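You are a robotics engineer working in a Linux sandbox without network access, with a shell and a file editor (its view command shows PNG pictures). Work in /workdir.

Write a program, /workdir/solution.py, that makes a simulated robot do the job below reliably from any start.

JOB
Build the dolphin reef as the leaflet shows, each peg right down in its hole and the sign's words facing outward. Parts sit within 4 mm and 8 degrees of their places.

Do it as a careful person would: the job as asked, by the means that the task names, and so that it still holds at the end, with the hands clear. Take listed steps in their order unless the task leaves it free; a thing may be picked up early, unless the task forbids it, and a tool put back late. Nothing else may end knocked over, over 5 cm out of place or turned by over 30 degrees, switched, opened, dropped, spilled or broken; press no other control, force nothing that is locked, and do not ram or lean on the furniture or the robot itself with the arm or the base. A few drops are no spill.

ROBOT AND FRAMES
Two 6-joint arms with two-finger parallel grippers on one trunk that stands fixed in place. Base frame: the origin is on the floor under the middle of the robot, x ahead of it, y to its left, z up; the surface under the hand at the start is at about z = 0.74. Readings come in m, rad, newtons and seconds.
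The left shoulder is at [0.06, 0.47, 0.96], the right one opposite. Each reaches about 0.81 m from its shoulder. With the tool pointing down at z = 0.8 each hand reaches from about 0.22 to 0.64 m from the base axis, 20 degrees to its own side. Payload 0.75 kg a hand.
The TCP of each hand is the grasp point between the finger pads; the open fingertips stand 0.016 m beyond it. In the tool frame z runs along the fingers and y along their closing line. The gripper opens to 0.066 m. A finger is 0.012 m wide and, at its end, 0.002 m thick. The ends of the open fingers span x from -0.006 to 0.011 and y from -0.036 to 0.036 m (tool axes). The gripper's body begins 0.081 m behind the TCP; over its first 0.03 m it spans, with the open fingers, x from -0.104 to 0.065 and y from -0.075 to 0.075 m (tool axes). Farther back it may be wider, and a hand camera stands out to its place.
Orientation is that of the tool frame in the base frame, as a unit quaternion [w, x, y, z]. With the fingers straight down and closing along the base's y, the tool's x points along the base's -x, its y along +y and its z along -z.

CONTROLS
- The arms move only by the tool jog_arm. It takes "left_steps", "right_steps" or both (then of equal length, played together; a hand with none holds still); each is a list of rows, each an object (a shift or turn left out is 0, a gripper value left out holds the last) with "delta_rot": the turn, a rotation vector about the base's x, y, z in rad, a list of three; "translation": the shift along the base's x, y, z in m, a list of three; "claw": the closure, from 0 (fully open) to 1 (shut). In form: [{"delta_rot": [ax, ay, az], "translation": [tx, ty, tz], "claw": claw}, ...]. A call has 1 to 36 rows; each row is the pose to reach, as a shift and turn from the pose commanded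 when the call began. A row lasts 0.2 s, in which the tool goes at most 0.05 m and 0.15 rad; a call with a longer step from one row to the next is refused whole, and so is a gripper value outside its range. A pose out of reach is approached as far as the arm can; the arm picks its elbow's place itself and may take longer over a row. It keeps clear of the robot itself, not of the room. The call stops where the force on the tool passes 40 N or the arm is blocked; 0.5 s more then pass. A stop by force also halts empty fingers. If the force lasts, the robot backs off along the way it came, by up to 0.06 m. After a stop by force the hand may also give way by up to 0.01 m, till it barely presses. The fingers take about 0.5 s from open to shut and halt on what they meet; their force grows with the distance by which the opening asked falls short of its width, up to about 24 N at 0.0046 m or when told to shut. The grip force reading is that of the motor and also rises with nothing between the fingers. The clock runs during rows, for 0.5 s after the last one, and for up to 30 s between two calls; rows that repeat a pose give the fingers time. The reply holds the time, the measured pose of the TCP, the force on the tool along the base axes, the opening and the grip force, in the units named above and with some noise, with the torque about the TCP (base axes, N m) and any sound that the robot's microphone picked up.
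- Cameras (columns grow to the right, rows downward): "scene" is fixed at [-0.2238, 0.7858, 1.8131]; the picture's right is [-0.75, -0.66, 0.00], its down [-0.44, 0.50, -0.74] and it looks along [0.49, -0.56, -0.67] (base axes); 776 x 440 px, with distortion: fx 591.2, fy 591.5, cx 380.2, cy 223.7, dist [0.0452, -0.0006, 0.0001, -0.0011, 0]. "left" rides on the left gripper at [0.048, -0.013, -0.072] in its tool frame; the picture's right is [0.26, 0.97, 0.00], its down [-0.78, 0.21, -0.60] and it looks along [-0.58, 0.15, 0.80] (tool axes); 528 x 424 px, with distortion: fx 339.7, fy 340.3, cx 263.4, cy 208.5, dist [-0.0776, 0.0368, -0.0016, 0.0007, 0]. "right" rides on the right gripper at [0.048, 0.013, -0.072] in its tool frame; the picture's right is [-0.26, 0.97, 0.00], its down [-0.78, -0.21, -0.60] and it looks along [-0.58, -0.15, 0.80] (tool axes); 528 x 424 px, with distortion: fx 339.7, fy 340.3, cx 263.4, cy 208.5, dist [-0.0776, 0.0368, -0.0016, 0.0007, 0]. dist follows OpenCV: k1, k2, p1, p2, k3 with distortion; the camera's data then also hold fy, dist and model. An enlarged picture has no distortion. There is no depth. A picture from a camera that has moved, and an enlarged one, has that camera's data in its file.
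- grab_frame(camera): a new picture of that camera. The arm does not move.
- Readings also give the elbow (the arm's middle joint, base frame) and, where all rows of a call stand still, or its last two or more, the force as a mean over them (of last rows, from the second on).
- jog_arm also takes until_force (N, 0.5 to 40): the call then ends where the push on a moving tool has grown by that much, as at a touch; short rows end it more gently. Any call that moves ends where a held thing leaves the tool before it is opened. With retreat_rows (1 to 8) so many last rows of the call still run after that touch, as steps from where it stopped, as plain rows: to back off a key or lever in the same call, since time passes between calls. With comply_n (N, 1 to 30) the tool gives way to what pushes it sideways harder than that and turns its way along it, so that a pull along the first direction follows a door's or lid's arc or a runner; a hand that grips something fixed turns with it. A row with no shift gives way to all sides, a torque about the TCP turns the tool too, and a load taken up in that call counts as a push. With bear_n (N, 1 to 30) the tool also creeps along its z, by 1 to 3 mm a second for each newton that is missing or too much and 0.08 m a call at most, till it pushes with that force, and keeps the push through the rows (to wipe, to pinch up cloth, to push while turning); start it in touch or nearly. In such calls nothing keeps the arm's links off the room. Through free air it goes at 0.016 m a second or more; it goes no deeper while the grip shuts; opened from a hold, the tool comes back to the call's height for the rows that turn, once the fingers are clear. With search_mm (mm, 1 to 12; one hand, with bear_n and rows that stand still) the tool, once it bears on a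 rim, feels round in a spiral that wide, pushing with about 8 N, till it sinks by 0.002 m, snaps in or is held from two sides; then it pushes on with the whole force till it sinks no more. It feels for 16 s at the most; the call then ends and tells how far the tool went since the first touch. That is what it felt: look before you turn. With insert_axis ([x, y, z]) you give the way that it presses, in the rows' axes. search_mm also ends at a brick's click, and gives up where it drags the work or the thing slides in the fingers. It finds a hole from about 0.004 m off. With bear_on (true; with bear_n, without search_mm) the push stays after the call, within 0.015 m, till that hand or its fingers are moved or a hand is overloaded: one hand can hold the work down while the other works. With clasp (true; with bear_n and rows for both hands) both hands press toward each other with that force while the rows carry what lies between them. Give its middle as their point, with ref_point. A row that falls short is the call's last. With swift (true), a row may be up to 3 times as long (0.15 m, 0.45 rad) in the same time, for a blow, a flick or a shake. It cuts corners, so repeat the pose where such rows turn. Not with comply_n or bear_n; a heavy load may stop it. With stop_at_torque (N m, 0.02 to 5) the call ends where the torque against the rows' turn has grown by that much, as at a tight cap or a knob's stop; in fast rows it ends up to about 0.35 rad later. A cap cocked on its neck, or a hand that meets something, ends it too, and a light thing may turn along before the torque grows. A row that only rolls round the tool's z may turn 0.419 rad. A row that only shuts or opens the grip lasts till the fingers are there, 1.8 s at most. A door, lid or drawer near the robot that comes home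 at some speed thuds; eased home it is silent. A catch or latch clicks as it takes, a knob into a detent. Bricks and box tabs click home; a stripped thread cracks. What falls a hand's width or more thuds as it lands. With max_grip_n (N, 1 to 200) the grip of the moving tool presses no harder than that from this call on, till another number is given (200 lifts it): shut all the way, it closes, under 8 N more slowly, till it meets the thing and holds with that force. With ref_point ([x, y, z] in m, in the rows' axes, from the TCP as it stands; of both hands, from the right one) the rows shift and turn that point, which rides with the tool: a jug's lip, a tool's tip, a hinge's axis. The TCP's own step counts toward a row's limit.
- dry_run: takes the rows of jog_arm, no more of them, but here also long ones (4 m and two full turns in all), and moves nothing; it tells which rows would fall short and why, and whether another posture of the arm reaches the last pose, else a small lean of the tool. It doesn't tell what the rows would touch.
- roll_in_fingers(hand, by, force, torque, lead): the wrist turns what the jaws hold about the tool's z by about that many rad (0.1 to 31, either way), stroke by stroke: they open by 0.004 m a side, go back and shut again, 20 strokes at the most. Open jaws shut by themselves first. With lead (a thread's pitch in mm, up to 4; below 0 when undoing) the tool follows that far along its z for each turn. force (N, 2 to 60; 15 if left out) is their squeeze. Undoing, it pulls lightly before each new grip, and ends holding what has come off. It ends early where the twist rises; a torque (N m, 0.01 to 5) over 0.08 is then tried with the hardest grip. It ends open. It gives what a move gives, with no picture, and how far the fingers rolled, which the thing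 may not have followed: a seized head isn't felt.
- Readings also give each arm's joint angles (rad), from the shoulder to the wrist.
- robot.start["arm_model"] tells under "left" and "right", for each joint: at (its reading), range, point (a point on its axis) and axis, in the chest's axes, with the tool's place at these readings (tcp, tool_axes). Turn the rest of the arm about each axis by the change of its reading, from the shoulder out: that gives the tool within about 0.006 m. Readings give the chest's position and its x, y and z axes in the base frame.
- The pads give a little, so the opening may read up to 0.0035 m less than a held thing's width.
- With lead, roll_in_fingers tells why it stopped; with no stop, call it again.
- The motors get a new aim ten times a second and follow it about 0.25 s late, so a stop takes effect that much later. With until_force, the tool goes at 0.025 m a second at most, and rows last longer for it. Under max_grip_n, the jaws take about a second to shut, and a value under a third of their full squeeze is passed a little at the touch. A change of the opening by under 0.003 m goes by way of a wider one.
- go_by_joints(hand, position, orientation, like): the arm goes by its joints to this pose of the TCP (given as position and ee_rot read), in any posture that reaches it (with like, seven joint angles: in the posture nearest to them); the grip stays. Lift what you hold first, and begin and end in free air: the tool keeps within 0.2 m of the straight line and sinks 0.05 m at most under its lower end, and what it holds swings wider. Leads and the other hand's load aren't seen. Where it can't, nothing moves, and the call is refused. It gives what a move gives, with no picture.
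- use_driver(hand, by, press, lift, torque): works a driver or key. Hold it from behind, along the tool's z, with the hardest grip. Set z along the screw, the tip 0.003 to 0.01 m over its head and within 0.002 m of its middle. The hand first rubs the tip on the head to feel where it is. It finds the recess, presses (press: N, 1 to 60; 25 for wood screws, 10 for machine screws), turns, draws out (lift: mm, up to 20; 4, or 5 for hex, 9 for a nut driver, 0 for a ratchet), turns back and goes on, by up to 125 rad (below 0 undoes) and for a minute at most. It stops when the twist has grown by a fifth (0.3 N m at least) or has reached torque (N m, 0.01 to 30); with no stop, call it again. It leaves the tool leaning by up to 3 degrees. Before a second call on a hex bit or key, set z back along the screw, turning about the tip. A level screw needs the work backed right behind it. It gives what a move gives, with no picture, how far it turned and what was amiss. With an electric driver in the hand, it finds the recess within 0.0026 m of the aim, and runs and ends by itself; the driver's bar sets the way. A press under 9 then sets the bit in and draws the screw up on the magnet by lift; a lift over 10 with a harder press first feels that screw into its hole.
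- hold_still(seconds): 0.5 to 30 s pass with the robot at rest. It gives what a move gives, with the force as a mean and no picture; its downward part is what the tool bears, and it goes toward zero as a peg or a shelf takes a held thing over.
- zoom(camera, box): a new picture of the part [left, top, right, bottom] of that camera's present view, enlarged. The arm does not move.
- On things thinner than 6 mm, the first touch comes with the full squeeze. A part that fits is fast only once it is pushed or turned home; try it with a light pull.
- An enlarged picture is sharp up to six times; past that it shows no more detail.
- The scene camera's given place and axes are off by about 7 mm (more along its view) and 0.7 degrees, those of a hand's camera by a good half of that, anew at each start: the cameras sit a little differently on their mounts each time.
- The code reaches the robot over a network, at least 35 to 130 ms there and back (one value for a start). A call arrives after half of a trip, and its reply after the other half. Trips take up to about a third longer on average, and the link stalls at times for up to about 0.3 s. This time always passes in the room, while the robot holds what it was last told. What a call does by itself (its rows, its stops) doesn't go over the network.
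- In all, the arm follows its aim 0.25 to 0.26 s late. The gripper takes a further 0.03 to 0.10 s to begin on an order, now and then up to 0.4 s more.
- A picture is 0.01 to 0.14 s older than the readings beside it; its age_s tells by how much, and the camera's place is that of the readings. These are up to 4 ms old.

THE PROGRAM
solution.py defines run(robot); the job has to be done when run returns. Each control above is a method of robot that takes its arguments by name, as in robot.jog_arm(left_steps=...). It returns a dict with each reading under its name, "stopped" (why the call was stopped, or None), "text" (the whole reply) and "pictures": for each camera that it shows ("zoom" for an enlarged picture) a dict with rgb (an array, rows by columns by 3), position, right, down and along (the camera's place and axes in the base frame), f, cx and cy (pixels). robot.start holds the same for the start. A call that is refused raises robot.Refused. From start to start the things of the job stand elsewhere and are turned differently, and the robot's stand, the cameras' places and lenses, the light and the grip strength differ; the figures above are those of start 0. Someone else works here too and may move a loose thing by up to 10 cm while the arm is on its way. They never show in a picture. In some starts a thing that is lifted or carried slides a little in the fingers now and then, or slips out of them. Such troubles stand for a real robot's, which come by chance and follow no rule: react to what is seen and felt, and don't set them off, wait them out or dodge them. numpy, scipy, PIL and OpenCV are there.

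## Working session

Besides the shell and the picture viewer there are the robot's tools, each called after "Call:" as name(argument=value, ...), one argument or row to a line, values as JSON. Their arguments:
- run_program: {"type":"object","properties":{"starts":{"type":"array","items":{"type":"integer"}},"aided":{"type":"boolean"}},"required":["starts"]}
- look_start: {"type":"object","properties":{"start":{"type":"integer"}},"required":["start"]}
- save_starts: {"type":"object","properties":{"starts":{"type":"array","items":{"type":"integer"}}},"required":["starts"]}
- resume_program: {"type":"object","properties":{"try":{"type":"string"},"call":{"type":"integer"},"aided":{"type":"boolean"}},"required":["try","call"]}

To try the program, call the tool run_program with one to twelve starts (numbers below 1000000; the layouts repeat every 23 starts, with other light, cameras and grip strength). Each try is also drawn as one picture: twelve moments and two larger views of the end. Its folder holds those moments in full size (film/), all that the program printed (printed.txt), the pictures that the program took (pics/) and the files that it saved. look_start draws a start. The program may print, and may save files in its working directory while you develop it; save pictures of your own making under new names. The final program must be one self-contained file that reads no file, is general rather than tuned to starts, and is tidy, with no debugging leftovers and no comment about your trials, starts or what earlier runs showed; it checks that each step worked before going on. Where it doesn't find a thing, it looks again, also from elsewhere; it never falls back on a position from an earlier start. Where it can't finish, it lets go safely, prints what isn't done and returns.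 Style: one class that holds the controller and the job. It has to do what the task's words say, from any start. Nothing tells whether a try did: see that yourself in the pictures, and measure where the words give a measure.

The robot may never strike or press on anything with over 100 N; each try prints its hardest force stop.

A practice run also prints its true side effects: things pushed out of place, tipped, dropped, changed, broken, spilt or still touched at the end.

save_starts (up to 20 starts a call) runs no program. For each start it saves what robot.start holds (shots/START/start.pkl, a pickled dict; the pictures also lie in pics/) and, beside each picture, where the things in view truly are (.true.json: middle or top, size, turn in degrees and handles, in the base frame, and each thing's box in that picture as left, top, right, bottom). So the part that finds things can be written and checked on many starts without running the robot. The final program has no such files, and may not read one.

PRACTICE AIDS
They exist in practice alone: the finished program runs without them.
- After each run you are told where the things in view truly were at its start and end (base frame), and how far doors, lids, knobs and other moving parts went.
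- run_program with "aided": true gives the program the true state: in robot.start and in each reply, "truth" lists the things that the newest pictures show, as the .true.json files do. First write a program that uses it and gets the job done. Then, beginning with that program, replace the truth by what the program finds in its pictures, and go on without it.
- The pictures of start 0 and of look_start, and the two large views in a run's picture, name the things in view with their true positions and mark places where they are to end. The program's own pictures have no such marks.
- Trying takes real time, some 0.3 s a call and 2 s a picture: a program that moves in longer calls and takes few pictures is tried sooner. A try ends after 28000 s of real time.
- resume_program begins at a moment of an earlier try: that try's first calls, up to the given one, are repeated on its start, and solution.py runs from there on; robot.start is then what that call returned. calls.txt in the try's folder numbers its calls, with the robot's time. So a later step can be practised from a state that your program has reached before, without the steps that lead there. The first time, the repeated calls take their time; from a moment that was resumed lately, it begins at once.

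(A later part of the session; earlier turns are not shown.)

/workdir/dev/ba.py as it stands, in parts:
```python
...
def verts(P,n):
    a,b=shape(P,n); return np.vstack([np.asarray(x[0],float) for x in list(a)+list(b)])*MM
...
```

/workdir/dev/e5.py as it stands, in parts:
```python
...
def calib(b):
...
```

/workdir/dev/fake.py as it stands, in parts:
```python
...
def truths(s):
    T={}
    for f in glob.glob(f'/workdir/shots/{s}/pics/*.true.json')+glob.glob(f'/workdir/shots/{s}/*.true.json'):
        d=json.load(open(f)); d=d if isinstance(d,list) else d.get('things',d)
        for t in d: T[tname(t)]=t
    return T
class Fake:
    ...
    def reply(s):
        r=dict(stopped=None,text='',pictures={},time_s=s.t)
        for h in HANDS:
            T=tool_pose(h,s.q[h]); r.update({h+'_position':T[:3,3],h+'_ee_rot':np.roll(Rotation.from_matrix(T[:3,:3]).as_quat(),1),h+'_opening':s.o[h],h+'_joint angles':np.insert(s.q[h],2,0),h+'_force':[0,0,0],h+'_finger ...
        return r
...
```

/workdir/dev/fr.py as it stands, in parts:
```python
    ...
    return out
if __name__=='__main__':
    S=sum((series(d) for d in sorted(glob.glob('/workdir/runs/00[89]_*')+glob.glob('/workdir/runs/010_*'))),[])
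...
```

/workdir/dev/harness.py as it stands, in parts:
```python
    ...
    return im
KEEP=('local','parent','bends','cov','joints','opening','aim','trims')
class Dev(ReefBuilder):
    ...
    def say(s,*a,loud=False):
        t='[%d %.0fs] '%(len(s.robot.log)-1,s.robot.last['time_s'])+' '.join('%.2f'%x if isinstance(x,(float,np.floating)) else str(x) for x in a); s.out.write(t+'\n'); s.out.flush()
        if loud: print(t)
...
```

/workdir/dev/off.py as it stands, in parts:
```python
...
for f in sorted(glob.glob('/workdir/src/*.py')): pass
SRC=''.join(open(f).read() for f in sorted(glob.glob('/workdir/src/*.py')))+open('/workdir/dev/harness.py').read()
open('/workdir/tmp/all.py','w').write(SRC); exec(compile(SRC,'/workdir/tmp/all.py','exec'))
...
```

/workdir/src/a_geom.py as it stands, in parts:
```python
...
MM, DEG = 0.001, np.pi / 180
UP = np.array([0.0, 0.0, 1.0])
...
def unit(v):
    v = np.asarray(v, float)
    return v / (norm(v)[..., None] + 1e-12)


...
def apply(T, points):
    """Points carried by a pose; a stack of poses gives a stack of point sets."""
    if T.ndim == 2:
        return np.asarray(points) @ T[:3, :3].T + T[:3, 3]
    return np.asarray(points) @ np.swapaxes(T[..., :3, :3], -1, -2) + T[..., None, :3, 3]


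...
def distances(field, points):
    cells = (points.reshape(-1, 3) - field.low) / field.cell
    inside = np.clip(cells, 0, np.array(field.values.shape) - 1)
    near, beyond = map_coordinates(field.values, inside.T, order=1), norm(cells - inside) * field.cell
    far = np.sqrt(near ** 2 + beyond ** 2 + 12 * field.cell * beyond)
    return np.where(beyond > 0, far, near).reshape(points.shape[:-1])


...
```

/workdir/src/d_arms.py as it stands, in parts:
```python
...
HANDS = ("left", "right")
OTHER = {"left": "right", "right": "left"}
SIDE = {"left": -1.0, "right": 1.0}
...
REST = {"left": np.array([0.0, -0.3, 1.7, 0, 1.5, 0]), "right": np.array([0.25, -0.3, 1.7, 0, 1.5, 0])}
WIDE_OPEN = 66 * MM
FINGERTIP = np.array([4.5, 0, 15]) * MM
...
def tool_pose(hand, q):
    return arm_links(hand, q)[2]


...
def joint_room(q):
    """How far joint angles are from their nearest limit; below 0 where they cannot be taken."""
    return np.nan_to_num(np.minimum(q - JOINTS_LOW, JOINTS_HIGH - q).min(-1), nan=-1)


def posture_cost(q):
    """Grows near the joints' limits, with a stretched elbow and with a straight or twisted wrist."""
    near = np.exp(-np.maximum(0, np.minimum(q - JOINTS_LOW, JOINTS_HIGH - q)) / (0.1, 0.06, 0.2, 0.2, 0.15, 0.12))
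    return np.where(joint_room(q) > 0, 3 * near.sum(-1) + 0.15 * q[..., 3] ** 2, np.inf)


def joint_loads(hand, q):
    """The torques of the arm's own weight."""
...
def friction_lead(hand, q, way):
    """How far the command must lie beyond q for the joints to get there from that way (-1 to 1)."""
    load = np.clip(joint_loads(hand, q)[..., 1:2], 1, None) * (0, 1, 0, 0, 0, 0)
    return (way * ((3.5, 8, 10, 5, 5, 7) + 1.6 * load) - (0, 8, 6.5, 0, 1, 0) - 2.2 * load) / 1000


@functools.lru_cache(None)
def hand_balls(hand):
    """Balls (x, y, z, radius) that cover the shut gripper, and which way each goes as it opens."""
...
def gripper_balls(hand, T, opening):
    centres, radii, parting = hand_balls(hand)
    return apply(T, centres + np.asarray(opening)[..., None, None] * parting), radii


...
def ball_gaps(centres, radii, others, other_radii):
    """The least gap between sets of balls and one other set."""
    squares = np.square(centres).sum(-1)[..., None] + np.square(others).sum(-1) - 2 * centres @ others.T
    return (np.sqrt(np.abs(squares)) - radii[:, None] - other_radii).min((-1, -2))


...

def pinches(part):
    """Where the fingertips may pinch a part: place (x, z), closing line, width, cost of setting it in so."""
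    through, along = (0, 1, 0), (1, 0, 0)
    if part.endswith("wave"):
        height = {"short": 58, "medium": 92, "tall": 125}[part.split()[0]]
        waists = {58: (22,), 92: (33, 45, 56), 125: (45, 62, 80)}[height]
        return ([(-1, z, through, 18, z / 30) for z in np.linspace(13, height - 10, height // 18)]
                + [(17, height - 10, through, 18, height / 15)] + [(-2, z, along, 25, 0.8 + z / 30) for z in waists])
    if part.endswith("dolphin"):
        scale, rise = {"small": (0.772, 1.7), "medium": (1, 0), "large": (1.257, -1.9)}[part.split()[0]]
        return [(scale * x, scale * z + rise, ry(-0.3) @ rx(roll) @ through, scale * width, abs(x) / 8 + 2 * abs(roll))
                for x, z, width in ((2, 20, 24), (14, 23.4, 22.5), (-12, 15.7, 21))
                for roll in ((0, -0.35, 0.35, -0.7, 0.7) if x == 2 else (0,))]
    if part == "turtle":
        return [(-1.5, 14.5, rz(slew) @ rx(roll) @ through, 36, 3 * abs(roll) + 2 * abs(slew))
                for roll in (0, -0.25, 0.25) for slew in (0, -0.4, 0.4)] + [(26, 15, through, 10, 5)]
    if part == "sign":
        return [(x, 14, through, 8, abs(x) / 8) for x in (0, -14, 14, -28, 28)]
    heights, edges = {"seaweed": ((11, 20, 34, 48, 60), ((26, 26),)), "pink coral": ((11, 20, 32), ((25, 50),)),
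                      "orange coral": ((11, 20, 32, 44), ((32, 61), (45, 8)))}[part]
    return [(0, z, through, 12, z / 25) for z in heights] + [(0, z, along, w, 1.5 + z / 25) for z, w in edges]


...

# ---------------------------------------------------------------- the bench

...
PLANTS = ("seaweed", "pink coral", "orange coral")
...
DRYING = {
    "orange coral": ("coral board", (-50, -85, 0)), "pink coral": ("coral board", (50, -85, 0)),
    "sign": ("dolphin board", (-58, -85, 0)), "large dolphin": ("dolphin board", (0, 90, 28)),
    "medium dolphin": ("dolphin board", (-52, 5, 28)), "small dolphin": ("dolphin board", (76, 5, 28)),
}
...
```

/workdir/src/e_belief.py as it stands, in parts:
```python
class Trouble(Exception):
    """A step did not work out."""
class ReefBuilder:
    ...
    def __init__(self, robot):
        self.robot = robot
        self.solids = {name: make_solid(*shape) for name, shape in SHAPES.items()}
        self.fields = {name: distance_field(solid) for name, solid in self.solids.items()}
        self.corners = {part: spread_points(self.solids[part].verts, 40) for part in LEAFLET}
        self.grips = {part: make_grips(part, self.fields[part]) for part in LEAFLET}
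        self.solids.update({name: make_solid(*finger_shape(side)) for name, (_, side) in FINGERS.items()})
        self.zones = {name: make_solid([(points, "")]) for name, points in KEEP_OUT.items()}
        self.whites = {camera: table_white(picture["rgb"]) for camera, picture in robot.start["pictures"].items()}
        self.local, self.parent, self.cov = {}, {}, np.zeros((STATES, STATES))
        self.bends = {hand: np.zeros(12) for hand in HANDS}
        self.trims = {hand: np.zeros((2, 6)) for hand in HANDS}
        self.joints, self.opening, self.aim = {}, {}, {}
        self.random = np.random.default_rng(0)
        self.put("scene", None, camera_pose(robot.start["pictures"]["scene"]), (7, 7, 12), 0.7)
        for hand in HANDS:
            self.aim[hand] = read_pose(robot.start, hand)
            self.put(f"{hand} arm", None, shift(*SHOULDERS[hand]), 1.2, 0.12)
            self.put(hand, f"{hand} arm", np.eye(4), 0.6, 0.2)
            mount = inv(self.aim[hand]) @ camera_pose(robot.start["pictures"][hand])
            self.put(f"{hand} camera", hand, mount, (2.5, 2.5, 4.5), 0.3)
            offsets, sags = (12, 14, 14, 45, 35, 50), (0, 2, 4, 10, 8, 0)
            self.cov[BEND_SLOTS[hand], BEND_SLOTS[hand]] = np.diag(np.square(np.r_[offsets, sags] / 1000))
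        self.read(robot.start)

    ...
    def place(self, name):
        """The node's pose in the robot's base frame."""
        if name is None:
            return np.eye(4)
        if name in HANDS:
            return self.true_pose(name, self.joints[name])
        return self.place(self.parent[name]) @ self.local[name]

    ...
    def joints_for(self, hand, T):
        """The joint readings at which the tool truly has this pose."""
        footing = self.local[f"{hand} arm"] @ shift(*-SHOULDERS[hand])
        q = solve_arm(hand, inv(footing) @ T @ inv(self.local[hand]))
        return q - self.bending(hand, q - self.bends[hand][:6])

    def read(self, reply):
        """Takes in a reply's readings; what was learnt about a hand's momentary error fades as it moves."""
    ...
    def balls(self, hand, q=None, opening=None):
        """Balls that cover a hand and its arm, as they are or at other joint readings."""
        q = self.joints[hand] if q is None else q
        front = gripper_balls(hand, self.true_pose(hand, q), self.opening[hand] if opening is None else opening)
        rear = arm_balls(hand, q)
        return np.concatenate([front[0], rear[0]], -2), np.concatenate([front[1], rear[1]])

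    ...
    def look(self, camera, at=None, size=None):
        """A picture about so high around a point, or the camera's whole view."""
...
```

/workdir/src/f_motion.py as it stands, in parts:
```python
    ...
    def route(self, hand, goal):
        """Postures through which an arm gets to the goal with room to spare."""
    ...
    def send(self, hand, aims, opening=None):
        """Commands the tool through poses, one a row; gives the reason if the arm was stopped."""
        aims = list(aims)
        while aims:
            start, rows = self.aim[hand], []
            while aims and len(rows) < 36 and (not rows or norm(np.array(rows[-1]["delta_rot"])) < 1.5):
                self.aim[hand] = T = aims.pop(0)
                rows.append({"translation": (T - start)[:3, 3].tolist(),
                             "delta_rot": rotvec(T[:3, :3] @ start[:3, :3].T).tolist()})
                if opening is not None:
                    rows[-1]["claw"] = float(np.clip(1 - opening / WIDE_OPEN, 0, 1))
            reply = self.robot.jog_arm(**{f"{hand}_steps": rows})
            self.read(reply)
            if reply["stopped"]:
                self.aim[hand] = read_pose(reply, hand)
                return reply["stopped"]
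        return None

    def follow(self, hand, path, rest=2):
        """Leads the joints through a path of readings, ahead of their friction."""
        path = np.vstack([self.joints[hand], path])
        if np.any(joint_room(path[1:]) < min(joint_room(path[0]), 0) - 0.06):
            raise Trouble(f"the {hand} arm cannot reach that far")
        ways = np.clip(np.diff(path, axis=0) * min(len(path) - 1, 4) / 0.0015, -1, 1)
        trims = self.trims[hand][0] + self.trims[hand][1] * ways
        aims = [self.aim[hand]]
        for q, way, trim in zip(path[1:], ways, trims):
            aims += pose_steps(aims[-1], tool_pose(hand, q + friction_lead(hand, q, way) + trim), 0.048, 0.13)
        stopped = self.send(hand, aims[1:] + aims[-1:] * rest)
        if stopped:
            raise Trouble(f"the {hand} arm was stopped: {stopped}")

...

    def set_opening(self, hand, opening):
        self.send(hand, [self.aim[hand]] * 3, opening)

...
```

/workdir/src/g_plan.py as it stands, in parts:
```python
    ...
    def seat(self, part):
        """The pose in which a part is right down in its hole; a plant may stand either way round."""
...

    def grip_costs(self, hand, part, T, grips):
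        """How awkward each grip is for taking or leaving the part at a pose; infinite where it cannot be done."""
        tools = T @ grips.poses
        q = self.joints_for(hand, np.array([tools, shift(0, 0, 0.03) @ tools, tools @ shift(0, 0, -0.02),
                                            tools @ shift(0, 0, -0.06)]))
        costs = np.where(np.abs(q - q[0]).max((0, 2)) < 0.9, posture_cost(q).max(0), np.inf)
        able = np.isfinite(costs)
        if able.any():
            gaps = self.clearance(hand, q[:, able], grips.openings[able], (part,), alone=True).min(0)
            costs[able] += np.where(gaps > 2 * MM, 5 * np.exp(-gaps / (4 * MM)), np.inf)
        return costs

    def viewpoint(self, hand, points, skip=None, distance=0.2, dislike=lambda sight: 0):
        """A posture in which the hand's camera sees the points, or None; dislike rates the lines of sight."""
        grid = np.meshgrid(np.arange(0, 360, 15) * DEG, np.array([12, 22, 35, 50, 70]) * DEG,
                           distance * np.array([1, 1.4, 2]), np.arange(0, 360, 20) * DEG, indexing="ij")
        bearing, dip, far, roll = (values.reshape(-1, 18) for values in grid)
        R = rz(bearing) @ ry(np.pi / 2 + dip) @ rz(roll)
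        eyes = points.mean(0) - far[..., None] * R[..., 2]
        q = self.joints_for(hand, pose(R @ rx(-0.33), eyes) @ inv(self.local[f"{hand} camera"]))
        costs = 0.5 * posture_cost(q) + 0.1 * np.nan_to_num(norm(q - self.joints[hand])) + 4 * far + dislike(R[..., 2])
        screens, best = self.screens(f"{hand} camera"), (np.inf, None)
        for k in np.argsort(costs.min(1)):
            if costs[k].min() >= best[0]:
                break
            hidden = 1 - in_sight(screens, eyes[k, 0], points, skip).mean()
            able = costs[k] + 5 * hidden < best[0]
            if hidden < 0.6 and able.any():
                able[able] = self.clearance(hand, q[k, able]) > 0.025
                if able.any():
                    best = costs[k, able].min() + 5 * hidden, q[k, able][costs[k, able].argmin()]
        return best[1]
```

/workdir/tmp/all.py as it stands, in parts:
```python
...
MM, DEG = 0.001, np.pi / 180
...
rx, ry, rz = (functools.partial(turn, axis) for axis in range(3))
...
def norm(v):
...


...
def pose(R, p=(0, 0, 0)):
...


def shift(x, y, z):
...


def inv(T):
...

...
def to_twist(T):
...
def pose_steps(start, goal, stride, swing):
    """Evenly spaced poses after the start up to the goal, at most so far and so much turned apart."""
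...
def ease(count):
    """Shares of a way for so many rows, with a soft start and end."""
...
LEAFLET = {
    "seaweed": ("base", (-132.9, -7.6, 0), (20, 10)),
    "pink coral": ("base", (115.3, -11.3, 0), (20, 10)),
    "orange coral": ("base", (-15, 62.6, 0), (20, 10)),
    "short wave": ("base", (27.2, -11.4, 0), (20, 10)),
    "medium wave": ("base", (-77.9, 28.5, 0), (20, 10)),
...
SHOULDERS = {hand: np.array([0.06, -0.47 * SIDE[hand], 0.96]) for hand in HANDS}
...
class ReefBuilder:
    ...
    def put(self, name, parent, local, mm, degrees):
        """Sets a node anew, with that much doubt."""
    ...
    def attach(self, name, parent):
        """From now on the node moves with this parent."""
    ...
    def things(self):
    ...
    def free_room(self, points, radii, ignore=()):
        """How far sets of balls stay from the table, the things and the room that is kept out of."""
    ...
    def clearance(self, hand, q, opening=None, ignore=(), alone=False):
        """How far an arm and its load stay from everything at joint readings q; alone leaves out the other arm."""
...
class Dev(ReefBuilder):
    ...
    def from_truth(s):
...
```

View /workdir/tmp/m.png

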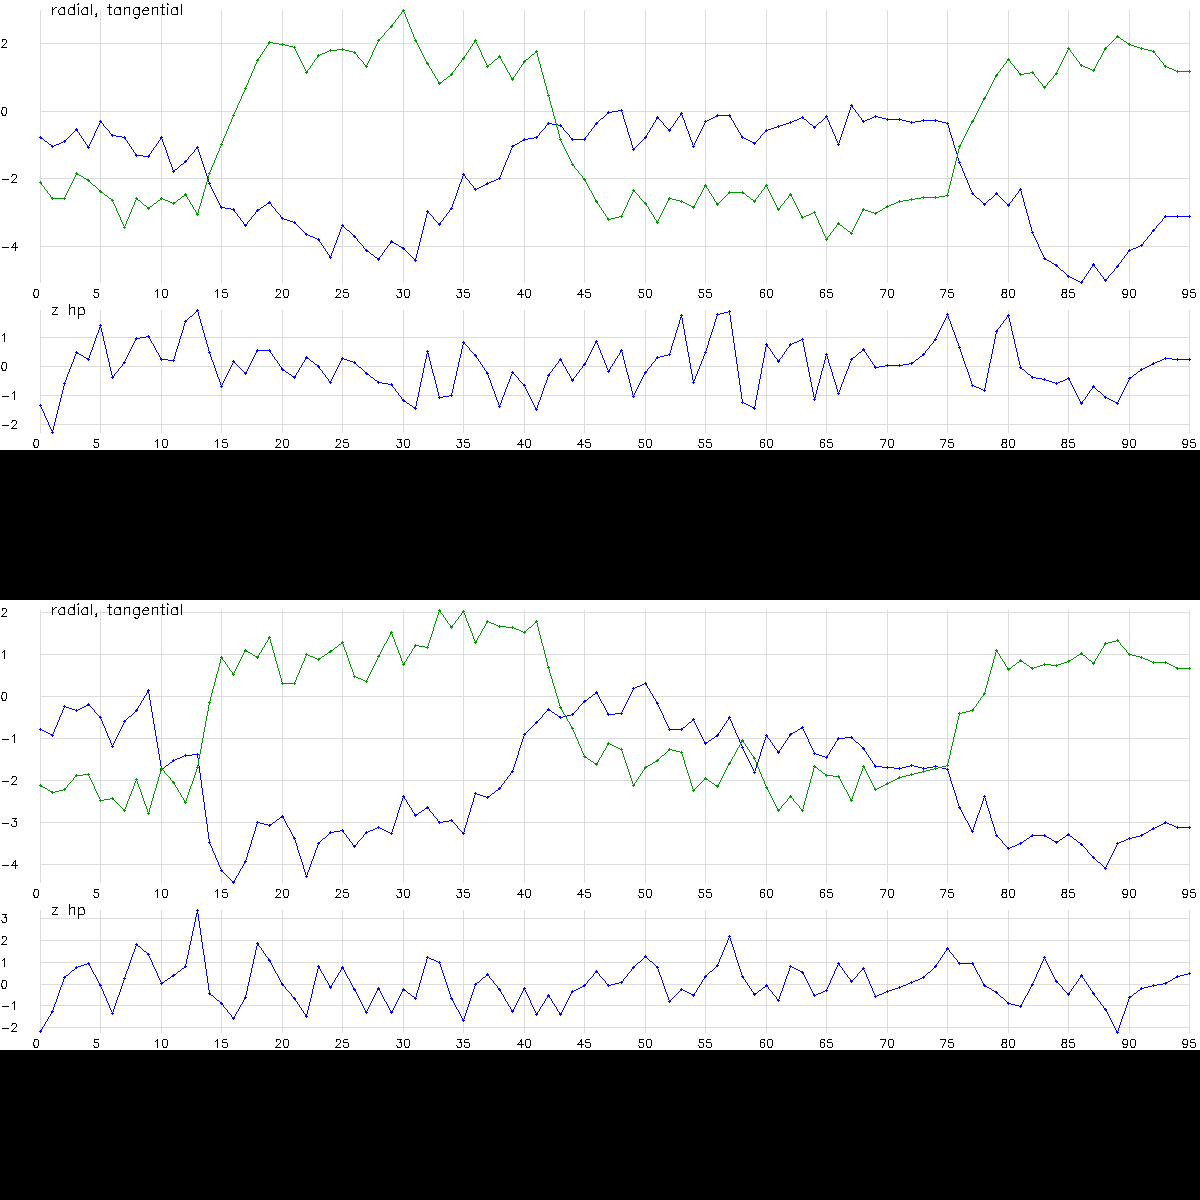

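```bash
cd /workdir && python3 - <<'EOF'
s=open('src/d_arms.py').read()
a=s.index('    load = np.clip(joint_loads(hand, q)[..., 1:2]'); b=s.index('@functools.lru_cache(None)\ndef hand_balls')
s=s[:a]+'''    loads = joint_loads(hand, q)
    friction = (3, 9.5, 6.5, 2, 3, 3) + np.abs(loads) * (0, 1.45, 0, 0, 0, 0)
    return (way * friction - (0, 3.3, 6.5, 0, 0, 0) - loads * (0, 2.9, 0, 15, 9, 0)) / 1000


'''+s[b:]
open('src/d_arms.py','w').write(s)
s=open('src/e_belief.py').read()
s=s.replace("        self.trims = {hand: np.zeros((2, 6)) for hand in HANDS}\n","")
open('src/e_belief.py','w').write(s)
s=open('src/f_motion.py').read()
a=s.index('    def follow('); b=s.index('    def set_opening')
s=s[:a]+'''    def follow(self, hand, path, relax=True):
        """Leads the joints through a path of readings, ahead of their friction; relaxed, they do not creep on."""
        path = np.vstack([self.joints[hand], path])
        if np.any(joint_room(path[1:]) < min(joint_room(path[0]), 0) - 0.06):
            raise Trouble(f"the {hand} arm cannot reach that far")
        stages = list(zip(path[1:], np.clip(np.diff(path, axis=0) * min(len(path) - 1, 4) / 0.0015, -1, 1)))
        aims = [self.aim[hand]]
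        for q, way in stages + relax * [stages[-1], (path[-1], 0)]:
            aims += pose_steps(aims[-1], tool_pose(hand, q + friction_lead(hand, q, way)), 0.048, 0.14)
        self.send(hand, aims[1:])

    def travel(self, hand, goal):
        """Takes an arm through free air to a posture."""
        path = [self.joints[hand]]
        for post in self.route(hand, goal):
            poses = tool_pose(hand, np.linspace(path[-1], post, 9))
            strides = np.array([to_twist(T) for T in inv(poses[:-1]) @ poses[1:]])
            rows = int(8 * max(norm(strides[:, :3]).max() / 0.03, norm(strides[:, 3:]).max() / 0.095)) + 2
            path += list(path[-1] + (post - path[-1]) * ease(rows)[:, None])
        self.follow(hand, path[1:])

    def glide(self, hand, goal, stride=0.012, relax=True):
        """Moves the tool along a straight line to a true pose, slowing down at the end."""
        line = pose_steps(self.place(hand), goal, stride / 3, 0.02)
        self.follow(hand, self.joints_for(hand, np.array(line[-4::-3][::-1] + line[-2:])), relax)

'''+s[b:]
s=s.replace('''"""Commands the tool through poses, one a row; gives the reason if the arm was stopped."""''','''"""Commands the tool through poses, one a row."""''')
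s=s.replace('''                return reply["stopped"]
        return None
''','''                raise Trouble(f"the {hand} arm was stopped: {reply['stopped']}")
''')
open('src/f_motion.py','w').write(s)
s=open('dev/harness.py').read()
s=s.replace(",'trims')",")")
open('dev/harness.py','w').write(s)
EOF
cat > dev/e8.py <<'EOF'
def main(b):
    calib(b); C=np.array([0.34,0,0.95])
    for half,flip in ((80,0),(60,0),(45,0),(45,1)):
        # both tools in the plane x=const tilted forward, closing along the same line
        P=pose(ry(-0.9),C); Ts={}
        for h in HANDS:
            c=[P@pose(rx(np.pi+SIDE[h]*half*DEG)@rz(np.pi/2+np.pi*f)) for f in (0,1)]
            c.sort(key=lambda T:T[2,0]*(1 if flip else -1)); Ts[h]=c[0]@shift(*-FINGERTIP)
        q={h:b.joints_for(h,Ts[h]@shift(0,0,-0.005)) for h in HANDS}
        g=ball_gaps(*b.balls('left',q['left'],0.012),*b.balls('right',q['right'],0.012))
        b.say(half,flip,'gap',g*1000,[joint_room(q[h]).round(2) for h in HANDS],loud=True)
        if g<-0.002 or min(joint_room(q[h]) for h in HANDS)<0: continue
        try:
            for h in HANDS: b.set_opening(h,0.012); b.travel(h,b.joints_for(h,Ts[h]@shift(0,0,-0.07)))
            for d in (0.04,0.025,0.015,0.008):
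                for h in HANDS:
                    T=Ts[h]@shift(0,0,-d); b.glide(h,T); t=b.robot.last['text']; b.say(d*1000,h,err(b,h,T),t[:t.index('time_s')],t[t.index('chest axes'):].split('\n',1)[1:],loud=h=='right')
            b.look('scene',C,0.3)
        except (Trouble,b.robot.Refused) as e: b.say(e,loud=True)
        for h in HANDS: b.glide(h,Ts[h]@shift(0,0,-0.07))
        for h in HANDS: b.travel(h,REST[h])
EOF
./mk e5 e8
```

```text
1320 solution.py
```

Call:
run_program(
  starts=[9],
  aided=true,
)

```text
start 9: the program ran to its end; ended at 267 s after 109 calls; force stops 0; side effects: none; picture: runs/012_start9/film.png
truly, at the start (base frame, m): orange coral middle [0.433, 0.285, 0.779], turned -91.0 degrees; pink coral middle [0.431, 0.184, 0.774], turned -91.0 degrees; green seaweed middle [0.302, 0.276, 0.781], turned 87.0 degrees; tall wave middle [0.708, 0.31, 0.809], turned 175.0 degrees; medium wave middle [0.476, 0.411, 0.792], turned -127.0 degrees; short wave middle [0.681, 0.242, 0.775], turned -92.0 degrees; pegged turtle middle [0.343, -0.122, 0.759], turned 157.0 degrees; title sign middle [0.461, -0.375, 0.766], turned -80.0 degrees; large leaping dolphin middle [0.642, -0.393, 0.804], turned -80.0 degrees; medium leaping dolphin middle [0.55, -0.358, 0.802], turned -80.0 degrees; small leaping dolphin middle [0.571, -0.486, 0.798], turned -80.0 degrees; reef base middle [0.548, -0.058, 0.761], turned -90.0 degrees; drying board middle [0.517, 0.233, 0.75], turned -91.0 degrees
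truly, at the end (base frame, m): orange coral middle [0.433, 0.285, 0.779], turned -91.0 degrees; pink coral middle [0.431, 0.184, 0.774], turned -91.0 degrees; green seaweed middle [0.302, 0.276, 0.781], turned 87.0 degrees; tall wave middle [0.708, 0.31, 0.809], turned 175.0 degrees; medium wave middle [0.476, 0.411, 0.792], turned -127.0 degrees; short wave middle [0.681, 0.242, 0.775], turned -92.0 degrees; pegged turtle middle [0.343, -0.122, 0.759], turned 157.0 degrees; title sign middle [0.461, -0.375, 0.766], turned -80.0 degrees; large leaping dolphin middle [0.642, -0.393, 0.804], turned -80.0 degrees; medium leaping dolphin middle [0.55, -0.358, 0.802], turned -80.0 degrees; small leaping dolphin middle [0.571, -0.486, 0.798], turned -80.0 degrees; hammer snout middle [0.459, 0.484, 0.747], turned -84.0 degrees; side fin middle [0.459, 0.567, 0.748], turned -90.0 degrees; hinge pin middle [0.578, 0.494, 0.761], turned -90.0 degrees; hinge pin middle [0.578, 0.538, 0.761], turned -90.0 degrees; drying board middle [0.555, -0.418, 0.764], turned -80.0 degrees
[17 38s] 80 0 gap 6.28 [np.float64(0.53), np.float64(0.6)]
[25 59s] 40.00 right [ 1.  -0.2  2.1  0.3 -0.1 -0.1]  []
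[27 62s] 25.00 right [ 0.4  0.2  0.8  0.2  0.1 -0. ]  []
[29 65s] 15.00 right [ 0.5  0.8  0.9  0.1 -0.1  0.1]  []
[31 68s] 8.00 right [-0.2  0.8  0.6  0.2  0.3  0.1]  []
[38 87s] 60 0 gap 2.40 [np.float64(0.08), np.float64(0.16)]
[46 110s] 40.00 right [ 0.2  0.2 -0.3  0.2  0.  -0.1]  []
[48 113s] 25.00 right [-0.   0.1  1.4  0.5 -0.1  0.1]  []
[50 116s] 15.00 right [ 0.5 -0.5  0.6 -0.  -0.  -0. ]  []
[52 119s] 8.00 right [-0.9 -0.9  0.2  0.   0.   0.4]  []
[59 140s] 45 0 gap -0.90 [np.float64(0.07), np.float64(0.11)]
[71 174s] 40.00 right [-0.3 -1.   0.  -0.  -0.1 -0. ]  []
[73 177s] 25.00 right [ 0.3 -1.6 -0.5 -0.1 -0.1 -0. ]  []
[75 180s] 15.00 right [ 0.2 -0.7  1.   0.  -0.   0.1]  []
[77 183s] 8.00 right [-0.   0.2  0.6  0.1  0.1 -0.1]  []
[88 216s] 45 1 gap -1.14 [np.float64(0.06), np.float64(0.11)]
[96 237s] 40.00 right [ 1.6 -1.   0.6 -0.1  0.  -0.1]  []
[98 241s] 25.00 right [ 0.7 -0.9  0.7 -0.2 -0.2 -0.1]  []
[100 243s] 15.00 right [-0.6 -0.8 -0.5 -0.  -0.1  0. ]  []
[102 246s] 8.00 right [-0.1 -0.5  0.8  0.1 -0.1 -0.1]  []
real 237 s, cpu 9 s
```

```bash
cd /workdir && python3 - <<'EOF'
s=open('src/d_arms.py').read()
a=s.index('def pinches(part):'); b=s.index('# ---------------------------------------------------------------- the bench')
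s=s[:a]+'''GRIP = np.dtype([("pose", float, (4, 4)), ("width", float), ("opening", float), ("cost", float)])


def pinches(part):
    """Where the fingertips may pinch a part: place (x, z), closing line, width, cost of setting it in so."""
    through, along = (0, 1, 0), (1, 0, 0)
    if part.endswith("wave"):
        height = {"short": 58, "medium": 92, "tall": 125}[part.split()[0]]
        waists = {58: (22,), 92: (33, 45, 56), 125: (45, 62, 80)}[height]
        return ([(-1, z, through, 18, z / 30) for z in np.linspace(13, height - 10, height // 18)]
                + [(17, height - 10, through, 18, height / 15)] + [(-2, z, along, 25, 0.8 + z / 30) for z in waists])
    if part.endswith("dolphin"):
        scale, rise = {"small": (0.772, 1.7), "medium": (1, 0), "large": (1.257, -1.9)}[part.split()[0]]
        spots = ((2, 20, 24, 0.3), (14, 23.4, 22.5, 0.2), (-12, 15.7, 21, 0.3), (24, 24.7, 21, 0.1), (-25, 11, 17, 0.5))
        return [(scale * x, scale * z + rise, ry(-slope) @ rx(roll) @ through, scale * width, abs(x) / 8 + abs(roll))
                for x, z, width, slope in spots for roll in (np.arange(-2, 4) * np.pi / 6 if abs(x) > 20 else (0,))]
    if part == "turtle":
        return [(-1.5, 14.5, rz(slew) @ rx(roll) @ through, 36, 3 * abs(roll) + 2 * abs(slew))
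                for roll in (0, -0.25, 0.25) for slew in (0, -0.4, 0.4)] + [(26, 15, through, 10, 5)]
    if part == "sign":
        return [(x, 14, through, 8, abs(x) / 8) for x in (0, -14, 14, -28, 28)] + [(x, 13, UP, 26, 9) for x in (-30, 30)]
    heights, edges = {"seaweed": ((11, 20, 34, 48, 60), ((26, 26),)), "pink coral": ((11, 20, 32), ((25, 50),)),
                      "orange coral": ((11, 20, 32, 44), ((32, 61), (45, 8)))}[part]
    return ([(0, z, through, 12, z / 25) for z in heights] + [(0, z, along, w, 1.5 + z / 25) for z, w in edges]
            + [(0, -7.5, along, 20, 9)])


def grip_openings(field, grips):
    """How wide the fingers open to come in past the part's own shape; 0 where they cannot."""
    openings, way_in = np.zeros(len(grips)), grips.pose @ shift(0, 0, -np.arange(0, 60, 6)[:, None] * MM)
    for spare in (5, 12, 20):
        opening = np.minimum(grips.width + spare * MM, WIDE_OPEN)
        centres, radii = gripper_balls("right", way_in, opening)
        openings = np.where((distances(field, centres) - radii).min((0, 2)) > (0.5 + spare / 8) * MM, opening, openings)
    return openings


def make_grips(part, field):
    """The tool's poses in the part's frame at which the gripper can come in and shut on it."""
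    grips, deeper = [], 4 * MM if part == "turtle" or part.endswith("dolphin") else 0
    for x, z, closing, width, cost in pinches(part):
        down = unit(np.cross(closing, np.cross(closing, (0.001, 0, 1))))
        facing = np.column_stack([np.cross(closing, down), closing, down])
        for angle, flip in itertools.product(np.arange(-170, 181, 10) * DEG, (0, np.pi)):
            T = pose(facing @ ry(angle) @ rz(flip), (x * MM, 0, z * MM)) @ shift(*deeper * UP - FINGERTIP)
            grips.append((T, width * MM, 0, cost))
    grips = np.rec.array(grips, GRIP)
    grips.opening = grip_openings(field, grips)
    grips.cost += 0.1 * (20 - (grips.opening - grips.width) / MM)
    centres, radii = gripper_balls("right", grips.pose, grips.width)
    return grips[(grips.opening > 0) & ((distances(field, centres) - radii).min(1) > -1.5 * MM)]


def askew(grips, field, slew):
    """The same grips come at from one side, so that the part turns a little as the fingers shut."""
    grips, pivots = grips.copy(), pose(np.eye(3), apply(grips.pose, FINGERTIP[None])[:, 0])
    grips.pose = pivots @ pose(rz(slew)) @ inv(pivots) @ grips.pose
    grips.width += 20 * MM * abs(slew)
    grips.opening = grip_openings(field, grips)
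    grips.width -= 20 * MM * abs(slew)
    return grips


def tightness(gaps, least):
    """The cost of passing things with such gaps."""
    return np.where(gaps > least, 3 * np.exp(np.minimum(least - gaps, 0) / (4 * MM)), np.inf)


'''+s[b:]
s+='''STANDOFF = 0.065
HANDOVER_COST = 5
'''
open('src/d_arms.py','w').write(s)

s=open('src/a_geom.py').read()
s+='''

def rest_poses(solid, field):
    """The poses in which a solid can rest on the plane z = 0, with its middle over the origin."""
    mass, hull, poses = field.low + field.cell * np.argwhere(field.values < 0).mean(0), ConvexHull(solid.verts), []
    for face in np.argsort(-hull.equations @ np.r_[mass, 1]):
        down, depth = hull.equations[face, :3], -hull.equations[face, 3]
        shares = np.linalg.lstsq((solid.verts[hull.simplices[face]] - mass).T, down, rcond=None)[0]
        if shares.min() >= 0 and all(-T[2, :3] @ down < np.cos(15 * DEG) for T in poses):
            R = Rotation.align_vectors([-UP], [down])[0].as_matrix()
            poses.append(pose(R, np.r_[-R[:2] @ solid.centre, depth]))
    return np.array(poses)
'''
open('src/a_geom.py','w').write(s)

s=open('src/g_plan.py').read()
a=s.index('    def grip_costs('); b=s.index('    def viewpoint(')
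s=s[:a]+'''    def grip_costs(self, hand, part, T, grips):
        """How awkward each grip is for taking or leaving the part at a pose; infinite where it cannot be done."""
        tools = T @ grips.pose
        q = self.joints_for(hand, np.array([tools, shift(0, 0, 0.035) @ tools, tools @ shift(0, 0, -0.02),
                                            tools @ shift(0, 0, -STANDOFF)]))
        costs = np.where((np.abs(q - q[0]).max((0, 2)) < 0.9) & (grips.opening > 0), posture_cost(q).max(0), np.inf)
        able = np.isfinite(costs)
        if able.any():
            gaps = self.clearance(hand, q[:, able], grips.opening[able], (part,), alone=True).min(0)
            costs[able] += tightness(gaps, 2 * MM)
        return costs

    def meeting_costs(self, hand, part, meetings, grips):
        """How awkward each grip is with the part at each of some poses in the air."""
        tools = meetings[:, None] @ grips.pose
        q = self.joints_for(hand, tools)
        costs = posture_cost(q)
        able = costs < 3
        behind, (centres, radii, _) = self.joints_for(hand, tools[able] @ shift(0, 0, -STANDOFF)), hand_balls(hand)
        gaps = self.free_room(apply(tools[able], centres[-17::2]), radii[-17::2], (part,))
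        smooth = np.abs(behind - q[able]).max(1) < 0.7
        costs[able] = np.maximum(costs[able], posture_cost(behind)) + tightness(gaps * smooth, 0.02)
        return np.where(able, costs, np.inf)

    def plan_onward(self, hand, part, grips, handovers):
        """For each grip, the best way to the part's hole: its cost, where to carry the part, and the next grip."""
        seats = self.seat(part) @ pose(rz(np.pi * np.arange(1 + (part in PLANTS))))
        costs = np.array([self.grip_costs(hand, part, T, grips) for T in seats]) + grips.cost + grips.pose[:, 2, 0]
        plans = [(column.min(), seats[column.argmin()], None) for column in costs.T]
        if not handovers:
            return plans
        later = np.array([plan[0] for plan in self.plan_onward(OTHER[hand], part, self.grips[part], handovers - 1)])
        worthwhile = np.flatnonzero(later < later.min() + 7)
        if not len(worthwhile):
            return plans
        worthwhile = self.random.permutation(worthwhile)[:160]
        takes, later = self.grips[part][worthwhile], later[worthwhile] + HANDOVER_COST
        heights = self.random.uniform(0.9, 1.06, 250)
        meetings = shift(0.33, 0, heights) @ pose(Rotation.random(len(heights), self.random).as_matrix())
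        meetings = meetings @ shift(*-self.solids[part].centre)
        giving = self.meeting_costs(hand, part, meetings, grips) + 6 * (heights[:, None] - 0.9) + 0.2 * grips.cost
        taking = self.meeting_costs(OTHER[hand], part, meetings, takes) + later
        takers = gripper_balls(OTHER[hand], takes.pose, takes.width)
        for k in np.flatnonzero(costs.min(0) > later.min()):
            gaps = ball_gaps(*takers, *gripper_balls(hand, grips[k].pose, grips[k].width))
            totals = giving[:, k, None] + taking + tightness(gaps, 4 * MM)
            meeting, take = np.unravel_index(totals.argmin(), totals.shape)
            if totals.min() < plans[k][0]:
                plans[k] = totals.min(), meetings[meeting], takes[take]
        return plans

    def plan_pick(self, part):
        """The hand and the grip with which a part is best taken from where it is."""
        grips, slews = self.grips[part], np.array([0, -0.2, 0.2, -0.4, 0.4][:1 if self.parent[part] else 5])
        variants, best = [askew(grips, self.fields[part], slew) for slew in slews], (np.inf, None, None)
        picks = {hand: np.array([self.grip_costs(hand, part, self.place(part), variant) for variant in variants])
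                 + 12 * np.abs(slews)[:, None] for hand in HANDS}
        for handovers, (hand, costs) in itertools.product(range(3), picks.items()):
            able = np.flatnonzero(costs.min(0) + handovers * (HANDOVER_COST + 2) < best[0])
            if len(able):
                totals = costs[:, able] + [plan[0] for plan in self.plan_onward(hand, part, grips[able], handovers)]
                slew, k = np.unravel_index(totals.argmin(), totals.shape)
                if totals.min() < best[0]:
                    best = totals.min(), hand, variants[slew][able[k]]
        if best[1] is None:
            raise Trouble(f"no hand can get the {part} to its hole")
        return best

'''+s[b:]
open('src/g_plan.py','w').write(s)
EOF
cat > dev/feas.py <<'EOF'
from fake import *
os.chdir('/workdir/tmp')
def chain(b,part):
    t=time.time()
    try: c,h,g=b.plan_pick(part)
    except Trouble: return 'NONE'
    o='%.1f %s'%(c,h[0]); G=b.grips[part]; k=np.abs(G.pose-g.pose).sum((1,2)).argmin()
    if np.abs(G.pose[k]-g.pose).sum()>1e-6: o+='~'
    return o+' %.0fs'%(time.time()-t)
if __name__=='__main__':
  for n in map(int,sys.argv[1:]):
    b=Dev(Fake(n)); b.from_truth()
    for p,(bd,at) in DRYING.items():
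        if p not in b.local and bd in b.local: b.put(p,None,b.place(bd)@shift(*np.array(at)*MM),1,1)
        if p in b.local: b.attach(p,bd)
    if 'base' not in b.local: print(n,'no base'); continue
    out=[]
    for part in LEAFLET:
        out.append(chain(b,part) if part in b.local else '-')
        b.put(part,LEAFLET[part][0],shift(*np.array(LEAFLET[part][1])*MM),1,1)
    print('%2d'%n,' | '.join('%-10s'%o for o in out),flush=True)
EOF
(./py dev/feas.py 0 1 2 3 4 5 6 7 8 9 10 11 > tmp/f1.txt 2>&1 &) ; ./py dev/feas.py 12 13 14 15 16 17 18 19 20 21 22 > tmp/f2.txt 2>&1; sleep 20; cat tmp/f1.txt tmp/f2.txt
```

```text
 0 1.0 l 2s   | 9.5 l 1s   | 11.8 l 1s  | -          | 6.9 l~ 1s  | -          | 0.7 r 0s   | 5.1 l 0s   | 0.9 r 0s   | 4.8 r 0s   | 1.0 r 0s  
 1 1.4 l 1s   | 9.7 l 1s   | 20.4 l 3s  | NONE       | 19.0 l~ 4s | 2.9 r 2s   | 0.5 r 0s   | 3.6 r 0s   | 0.9 r 0s   | 5.0 r 0s   | 3.6 r 0s  
2 no base
 3 0.8 l 1s   | 10.0 l 1s  | 20.5 l 3s  | NONE       | 2.7 l 1s   | -          | 0.5 r 0s   | NONE       | 1.9 r 0s   | 6.1 r 0s   | 3.6 r 0s  
 4 2.3 l 1s   | 9.6 l 1s   | 11.1 l 1s  | 9.3 l 1s   | 6.8 r~ 1s  | 2.9 r 1s   | 0.4 r 0s   | 1.5 r 0s   | 0.9 r 0s   | 1.1 r 0s   | 3.6 r 0s  
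 5 0.8 l 1s   | 11.0 l 1s  | 11.9 l 1s  | -          | 6.2 l 1s   | -          | 0.6 r 0s   | 2.6 r 1s   | 0.7 r 0s   | 4.8 r 0s   | 0.4 r 0s  
6 no base
 7 1.3 l 1s   | 9.8 l 1s   | 20.7 l 3s  | 10.3 l 1s  | 10.4 r 2s  | -          | 0.7 r 0s   | 3.0 r 1s   | 1.9 r 0s   | 7.4 r 1s   | 3.9 r 0s  
 8 1.9 l 1s   | 9.2 l 1s   | NONE       | 8.8 l 1s   | NONE       | 11.2 l 1s  | 0.4 r 0s   | 11.9 r~ 1s | 7.2 r 0s   | 6.1 r 0s   | 4.9 r 0s  
 9 1.0 l 2s   | 8.8 l 1s   | 11.8 l 1s  | NONE       | 4.5 l 1s   | 10.3 l 2s  | 0.4 r 0s   | 1.1 r 1s   | 1.1 r 0s   | 4.9 r 0s   | 3.7 r 0s  
10 1.2 l 2s   | 9.9 l 1s   | 11.9 l 1s  | 9.0 l 2s   | 14.6 l 5s  | 11.3 l 2s  | 0.7 r 0s   | 4.0 r~ 1s  | 0.9 r 0s   | 4.8 r 0s   | 1.3 r 0s  
11 1.1 l 2s   | 9.3 l 1s   | 11.9 l 1s  | 10.5 l 1s  | -          | 8.0 l 3s   | 0.8 r 1s   | -          | 0.7 r 1s   | 4.8 r 0s   | 0.3 r 0s  
12 0.7 l 2s   | 9.5 l 1s   | 11.8 l 1s  | 11.1 l 1s  | 16.8 l 3s  | 8.2 l 3s   | 0.4 r 0s   | 2.7 r 1s   | 4.9 r 0s   | 4.1 r 0s   | 3.9 r 0s  
13 1.3 l 1s   | 8.9 l 1s   | 12.6 l 0s  | 1.5 r 1s   | 5.2 l 2s   | 9.7 l 2s   | 0.4 r 0s   | 2.1 l 1s   | 2.3 r 0s   | 6.4 r 0s   | 3.8 r 0s  
14 2.5 l 1s   | 10.4 l 1s  | 11.9 l 1s  | 8.1 l 1s   | 16.7 l 4s  | 8.4 l 3s   | 1.0 r 0s   | -          | 0.7 r 0s   | 4.8 r 0s   | 0.5 r 0s  
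15 1.7 l 1s   | 9.2 l 1s   | 11.8 l 1s  | 1.0 r 1s   | 15.9 l 3s  | -          | 0.8 r 0s   | 1.0 r 0s   | 1.0 r 0s   | 5.2 r 0s   | 1.1 r 0s  
16 0.7 l 1s   | 9.5 l 1s   | 11.8 l 1s  | 9.1 l 1s   | 18.8 l 2s  | 2.1 r 2s   | 0.4 r 0s   | 2.0 r 1s   | 1.3 r 0s   | 4.3 r 0s   | 3.8 r 0s  
17 1.3 l 1s   | 8.8 l 1s   | 11.8 l 1s  | 8.4 l 1s   | -          | 6.8 r~ 2s  | 0.4 r 0s   | 4.1 r 1s   | 2.6 r 0s   | 4.6 r 0s   | 3.8 r 0s  
18 5.0 l~ 1s  | 10.7 l 1s  | 11.8 l 1s  | 8.9 l 1s   | 4.1 l 1s   | -          | 0.4 r 0s   | 1.6 r 0s   | 1.2 r 0s   | 4.2 r 0s   | 3.8 r 0s  
19 3.8 l 1s   | 10.1 l 1s  | 20.7 l 3s  | 11.0 r 1s  | -          | 9.8 l 3s   | 0.6 r 0s   | 3.7 r 1s   | 0.9 r 0s   | 6.9 r 0s   | 3.3 r 0s  
20 0.8 l 1s   | 9.9 l 1s   | 11.9 l 1s  | 10.8 l 1s  | 6.1 l 1s   | 13.5 l~ 2s | 0.4 r 0s   | -          | 0.7 r 0s   | 4.8 r 0s   | 3.4 r 0s  
21 1.8 l 1s   | 8.8 l 1s   | 11.8 l 1s  | -          | 5.6 l 2s   | 14.1 l~ 2s | 0.4 r 0s   | 2.7 r 1s   | 0.9 r 0s   | 4.8 r 0s   | 3.5 r 0s  
22 6.5 l 1s   | 8.8 l 1s   | 20.4 l 3s  | NONE       | 2.2 l 2s   | 10.3 l 3s  | 0.4 r 0s   | 3.3 r 1s   | 7.3 r 0s   | 4.6 r 0s   | 4.3 r 0s  
```

```bash
cd /workdir && cat > tmp/t.py <<'EOF'
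from fake import *
os.chdir('/workdir/tmp'); np.set_printoptions(precision=2)
b=Dev(Fake(8)); b.from_truth(); print(b.place('base')[:3,3],{p:len(b.grips[p]) for p in LEAFLET})
print([j['range'] for j in b.robot.start['arm_model']['left']['joints']] if 'joints' in b.robot.start['arm_model']['left'] else b.robot.start['arm_model']['left'])
B8=b.place('base')[:3,3]
for B in (B8,(0.548,-0.008,.782),(0.548,-0.058,.782),(0.548,-0.108,.782)):
    for n in b.things(): b.local.pop(n)
    b.put('base',None,pose(rz(-np.pi/2),B),1,1); print(B)
    for part in LEAFLET:
        o=''
        for h in HANDS:
            g=b.grips[part]; P=b.plan_onward(h,part,g,0); c=np.array([p[0] for p in P]); k=c.argmin()
            o+=' | %s d=%.3f n=%d '%(h[0],norm(b.seat(part)[:3,3]-SHOULDERS[h]),np.isfinite(c).sum())
            if np.isfinite(c[k]): o+='%.1f %s w%d %s'%(c[k],(apply(g.pose[k],FINGERTIP)*1000).round()[::2],g.width[k]*1000,b.joints_for(h,P[k][1]@g.pose[k])[1:5])
        if part not in('seaweed','sign','turtle','pink coral','short wave'): print('%-14s'%part,o)
        b.put(part,LEAFLET[part][0],shift(*np.array(LEAFLET[part][1])*MM),1,1)
for n,p in ((1,'short wave'),(3,'short wave'),(3,'turtle'),(9,'short wave'),(22,'short wave'),(8,'medium wave')):
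    t=truths(n)[p]; d=np.array(t['centre'])-SHOULDERS['left' if t['centre'][1]>0 else 'right']; print(n,p,t['centre'],t['yaw'],norm(d[:2]),np.arctan2(d[1],d[0])/DEG)
EOF
./py tmp/t.py
```

```text
[ 0.6  -0.06  0.78] {'seaweed': 459, 'pink coral': 332, 'orange coral': 427, 'short wave': 288, 'medium wave': 472, 'tall wave': 522, 'sign': 452, 'turtle': 183, 'small dolphin': 426, 'medium dolphin': 427, 'large dolphin': 425}
{'at': [0.94702, 0.4969, 0.0, 0.99414, -0.0007, 1.66435, 0.94492], 'range': [[-3.05433, 3.05433], [-1.81514, 1.22173], [0.0, 0.0], [0.03491, 3.10669], [-3.05433, 3.05433], [-1.8326, 2.19911], [-3.05433, 3.05433]], 'point': [[0.06, 0.47, -0.0481], [0.06, 0.47, 0.0], [0.06, 0.47, 0.0], [0.1741, 0.3114, 0.2353], [0.2906, 0.1496, 0.2513], [0.3488, 0.0687, 0.2592], [0.348, 0.0699, 0.1545]], 'axis': [[0.0, 0.0, -1.0], [0.8117, 0.5841, 0.0], [0.0, 0.0, 0.0], [0.8117, 0.5841, 0.0], [-0.5822, 0.8091, -0.0796], [0.8117, 0.5841, 0.0007], [0.0075, -0.0116, 0.9999]], 'slides': [False, False, False, False, False, False, False], 'tcp': [0.3474, 0.071, 0.0595], 'tool_axes': [[-1.0, 0.0012, 0.0067], [0.0013, 0.9999, 0.0116], [-0.0067, 0.0116, -0.9999]]}
[ 0.6  -0.06  0.78]
orange coral    | l d=0.810 n=0  | r d=0.759 n=0 
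medium wave     | l d=0.745 n=0  | r d=0.771 n=0 
tall wave       | l d=0.858 n=0  | r d=0.711 n=12 2.6 [-2. 62.] w25 [ 0.93  1.01 -0.89  0.67]
small dolphin   | l d=0.775 n=5 6.2 [-17.   8.] w13 [1.08 0.73 0.4  0.41] | r d=0.664 n=48 0.6 [-2. 15.] w18 [1.   0.93 1.16 1.08]
medium dolphin  | l d=0.729 n=14 4.2 [-22.  10.] w17 [0.92 1.13 1.69 0.64] | r d=0.755 n=3 5.5 [21. 22.] w21 [1.08 0.58 0.82 0.81]
large dolphin   | l d=0.842 n=0  | r d=0.690 n=25 3.4 [27. 27.] w26 [0.84 0.94 0.99 0.95]
(0.548, -0.008, 0.782)
orange coral    | l d=0.741 n=2 7.8 [ 0. 45.] w8 [ 1.19  0.64 -1.1   0.87] | r d=0.750 n=0 
medium wave     | l d=0.677 n=26 2.0 [-1. 65.] w18 [0.98 0.89 0.93 1.05] | r d=0.768 n=0 
tall wave       | l d=0.789 n=0  | r d=0.696 n=56 2.5 [-2. 62.] w25 [ 0.91  1.04 -0.94  0.75]
small dolphin   | l d=0.705 n=15 1.4 [ 5. 15.] w18 [1.1  0.63 0.83 0.99] | r d=0.656 n=56 0.4 [-2. 15.] w18 [0.9  1.14 1.24 0.94]
medium dolphin  | l d=0.659 n=84 -0.2 [ 6. 19.] w24 [0.95 1.01 1.36 1.1 ] | r d=0.752 n=3 3.9 [21. 22.] w21 [0.99 0.78 0.83 0.66]
large dolphin   | l d=0.771 n=1 4.5 [-29.  10.] w21 [0.98 0.7  0.38 0.55] | r d=0.675 n=71 0.2 [-1. 23.] w30 [1.04 0.84 1.5  1.21]
(0.548, -0.058, 0.782)
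orange coral    | l d=0.773 n=0  | r d=0.719 n=20 4.3 [ 0. 32.] w61 [ 1.07  0.94 -1.26  0.76]
medium wave     | l d=0.708 n=15 2.9 [-1. 82.] w18 [1.06 0.77 1.11 1.03] | r d=0.734 n=3 7.7 [17. 82.] w18 [1.14 0.62 1.07 1.04]
tall wave       | l d=0.824 n=0  | r d=0.669 n=83 1.2 [-1. 33.] w18 [1.06 0.84 0.94 1.11]
small dolphin   | l d=0.742 n=6 5.3 [-17.   7.] w13 [ 0.96  0.9  -0.06  0.47] | r d=0.624 n=75 0.3 [-2. 15.] w18 [0.82 1.29 1.26 0.99]
medium dolphin  | l d=0.691 n=61 0.3 [ 6. 19.] w24 [1.05 0.82 1.33 1.05] | r d=0.717 n=7 3.5 [21. 22.] w21 [0.84 1.05 1.01 0.63]
large dolphin   | l d=0.807 n=0  | r d=0.647 n=88 -0.1 [-1. 22.] w30 [0.93 0.93 1.3  1.23]
(0.548, -0.108, 0.782)
orange coral    | l d=0.807 n=0  | r d=0.691 n=51 3.0 [ 0. 44.] w12 [1.15 0.73 1.13 1.13]
medium wave     | l d=0.741 n=0  | r d=0.701 n=20 2.8 [-1. 82.] w18 [1.04 0.81 1.13 1.03]
tall wave       | l d=0.861 n=0  | r d=0.645 n=96 0.7 [-1. 13.] w18 [1.03 0.97 0.97 1.12]
small dolphin   | l d=0.780 n=4 6.9 [-17.   8.] w13 [1.1  0.71 0.16 0.39] | r d=0.595 n=86 0.3 [-2. 15.] w18 [0.77 1.39 1.26 1.05]
medium dolphin  | l d=0.724 n=23 3.7 [-8. 14.] w21 [1.16 0.6  1.28 1.02] | r d=0.684 n=21 0.2 [-1. 18.] w24 [1.   0.8  1.1  1.06]
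large dolphin   | l d=0.844 n=0  | r d=0.621 n=103 -0.2 [-1. 22.] w30 [0.88 1.03 1.29 1.3 ]
1 short wave [0.669, 0.187, 0.775] 172.0 0.6715429993678736 -24.924115218849565
3 short wave [0.688, 0.298, 0.775] 122.0 0.6511282515756783 -15.316859820876703
3 turtle [0.717, -0.271, 0.759] -108.0 0.6864765108872991 16.851137252060067
9 short wave [0.681, 0.242, 0.775] -92.0 0.6615323121359984 -20.160698450693847
22 short wave [0.735, 0.351, 0.775] -129.0 0.6854093667291103 -9.998294916558411
8 medium wave [0.754, 0.29, 0.792] 6.0 0.7169630394936687 -14.540185231487422
```

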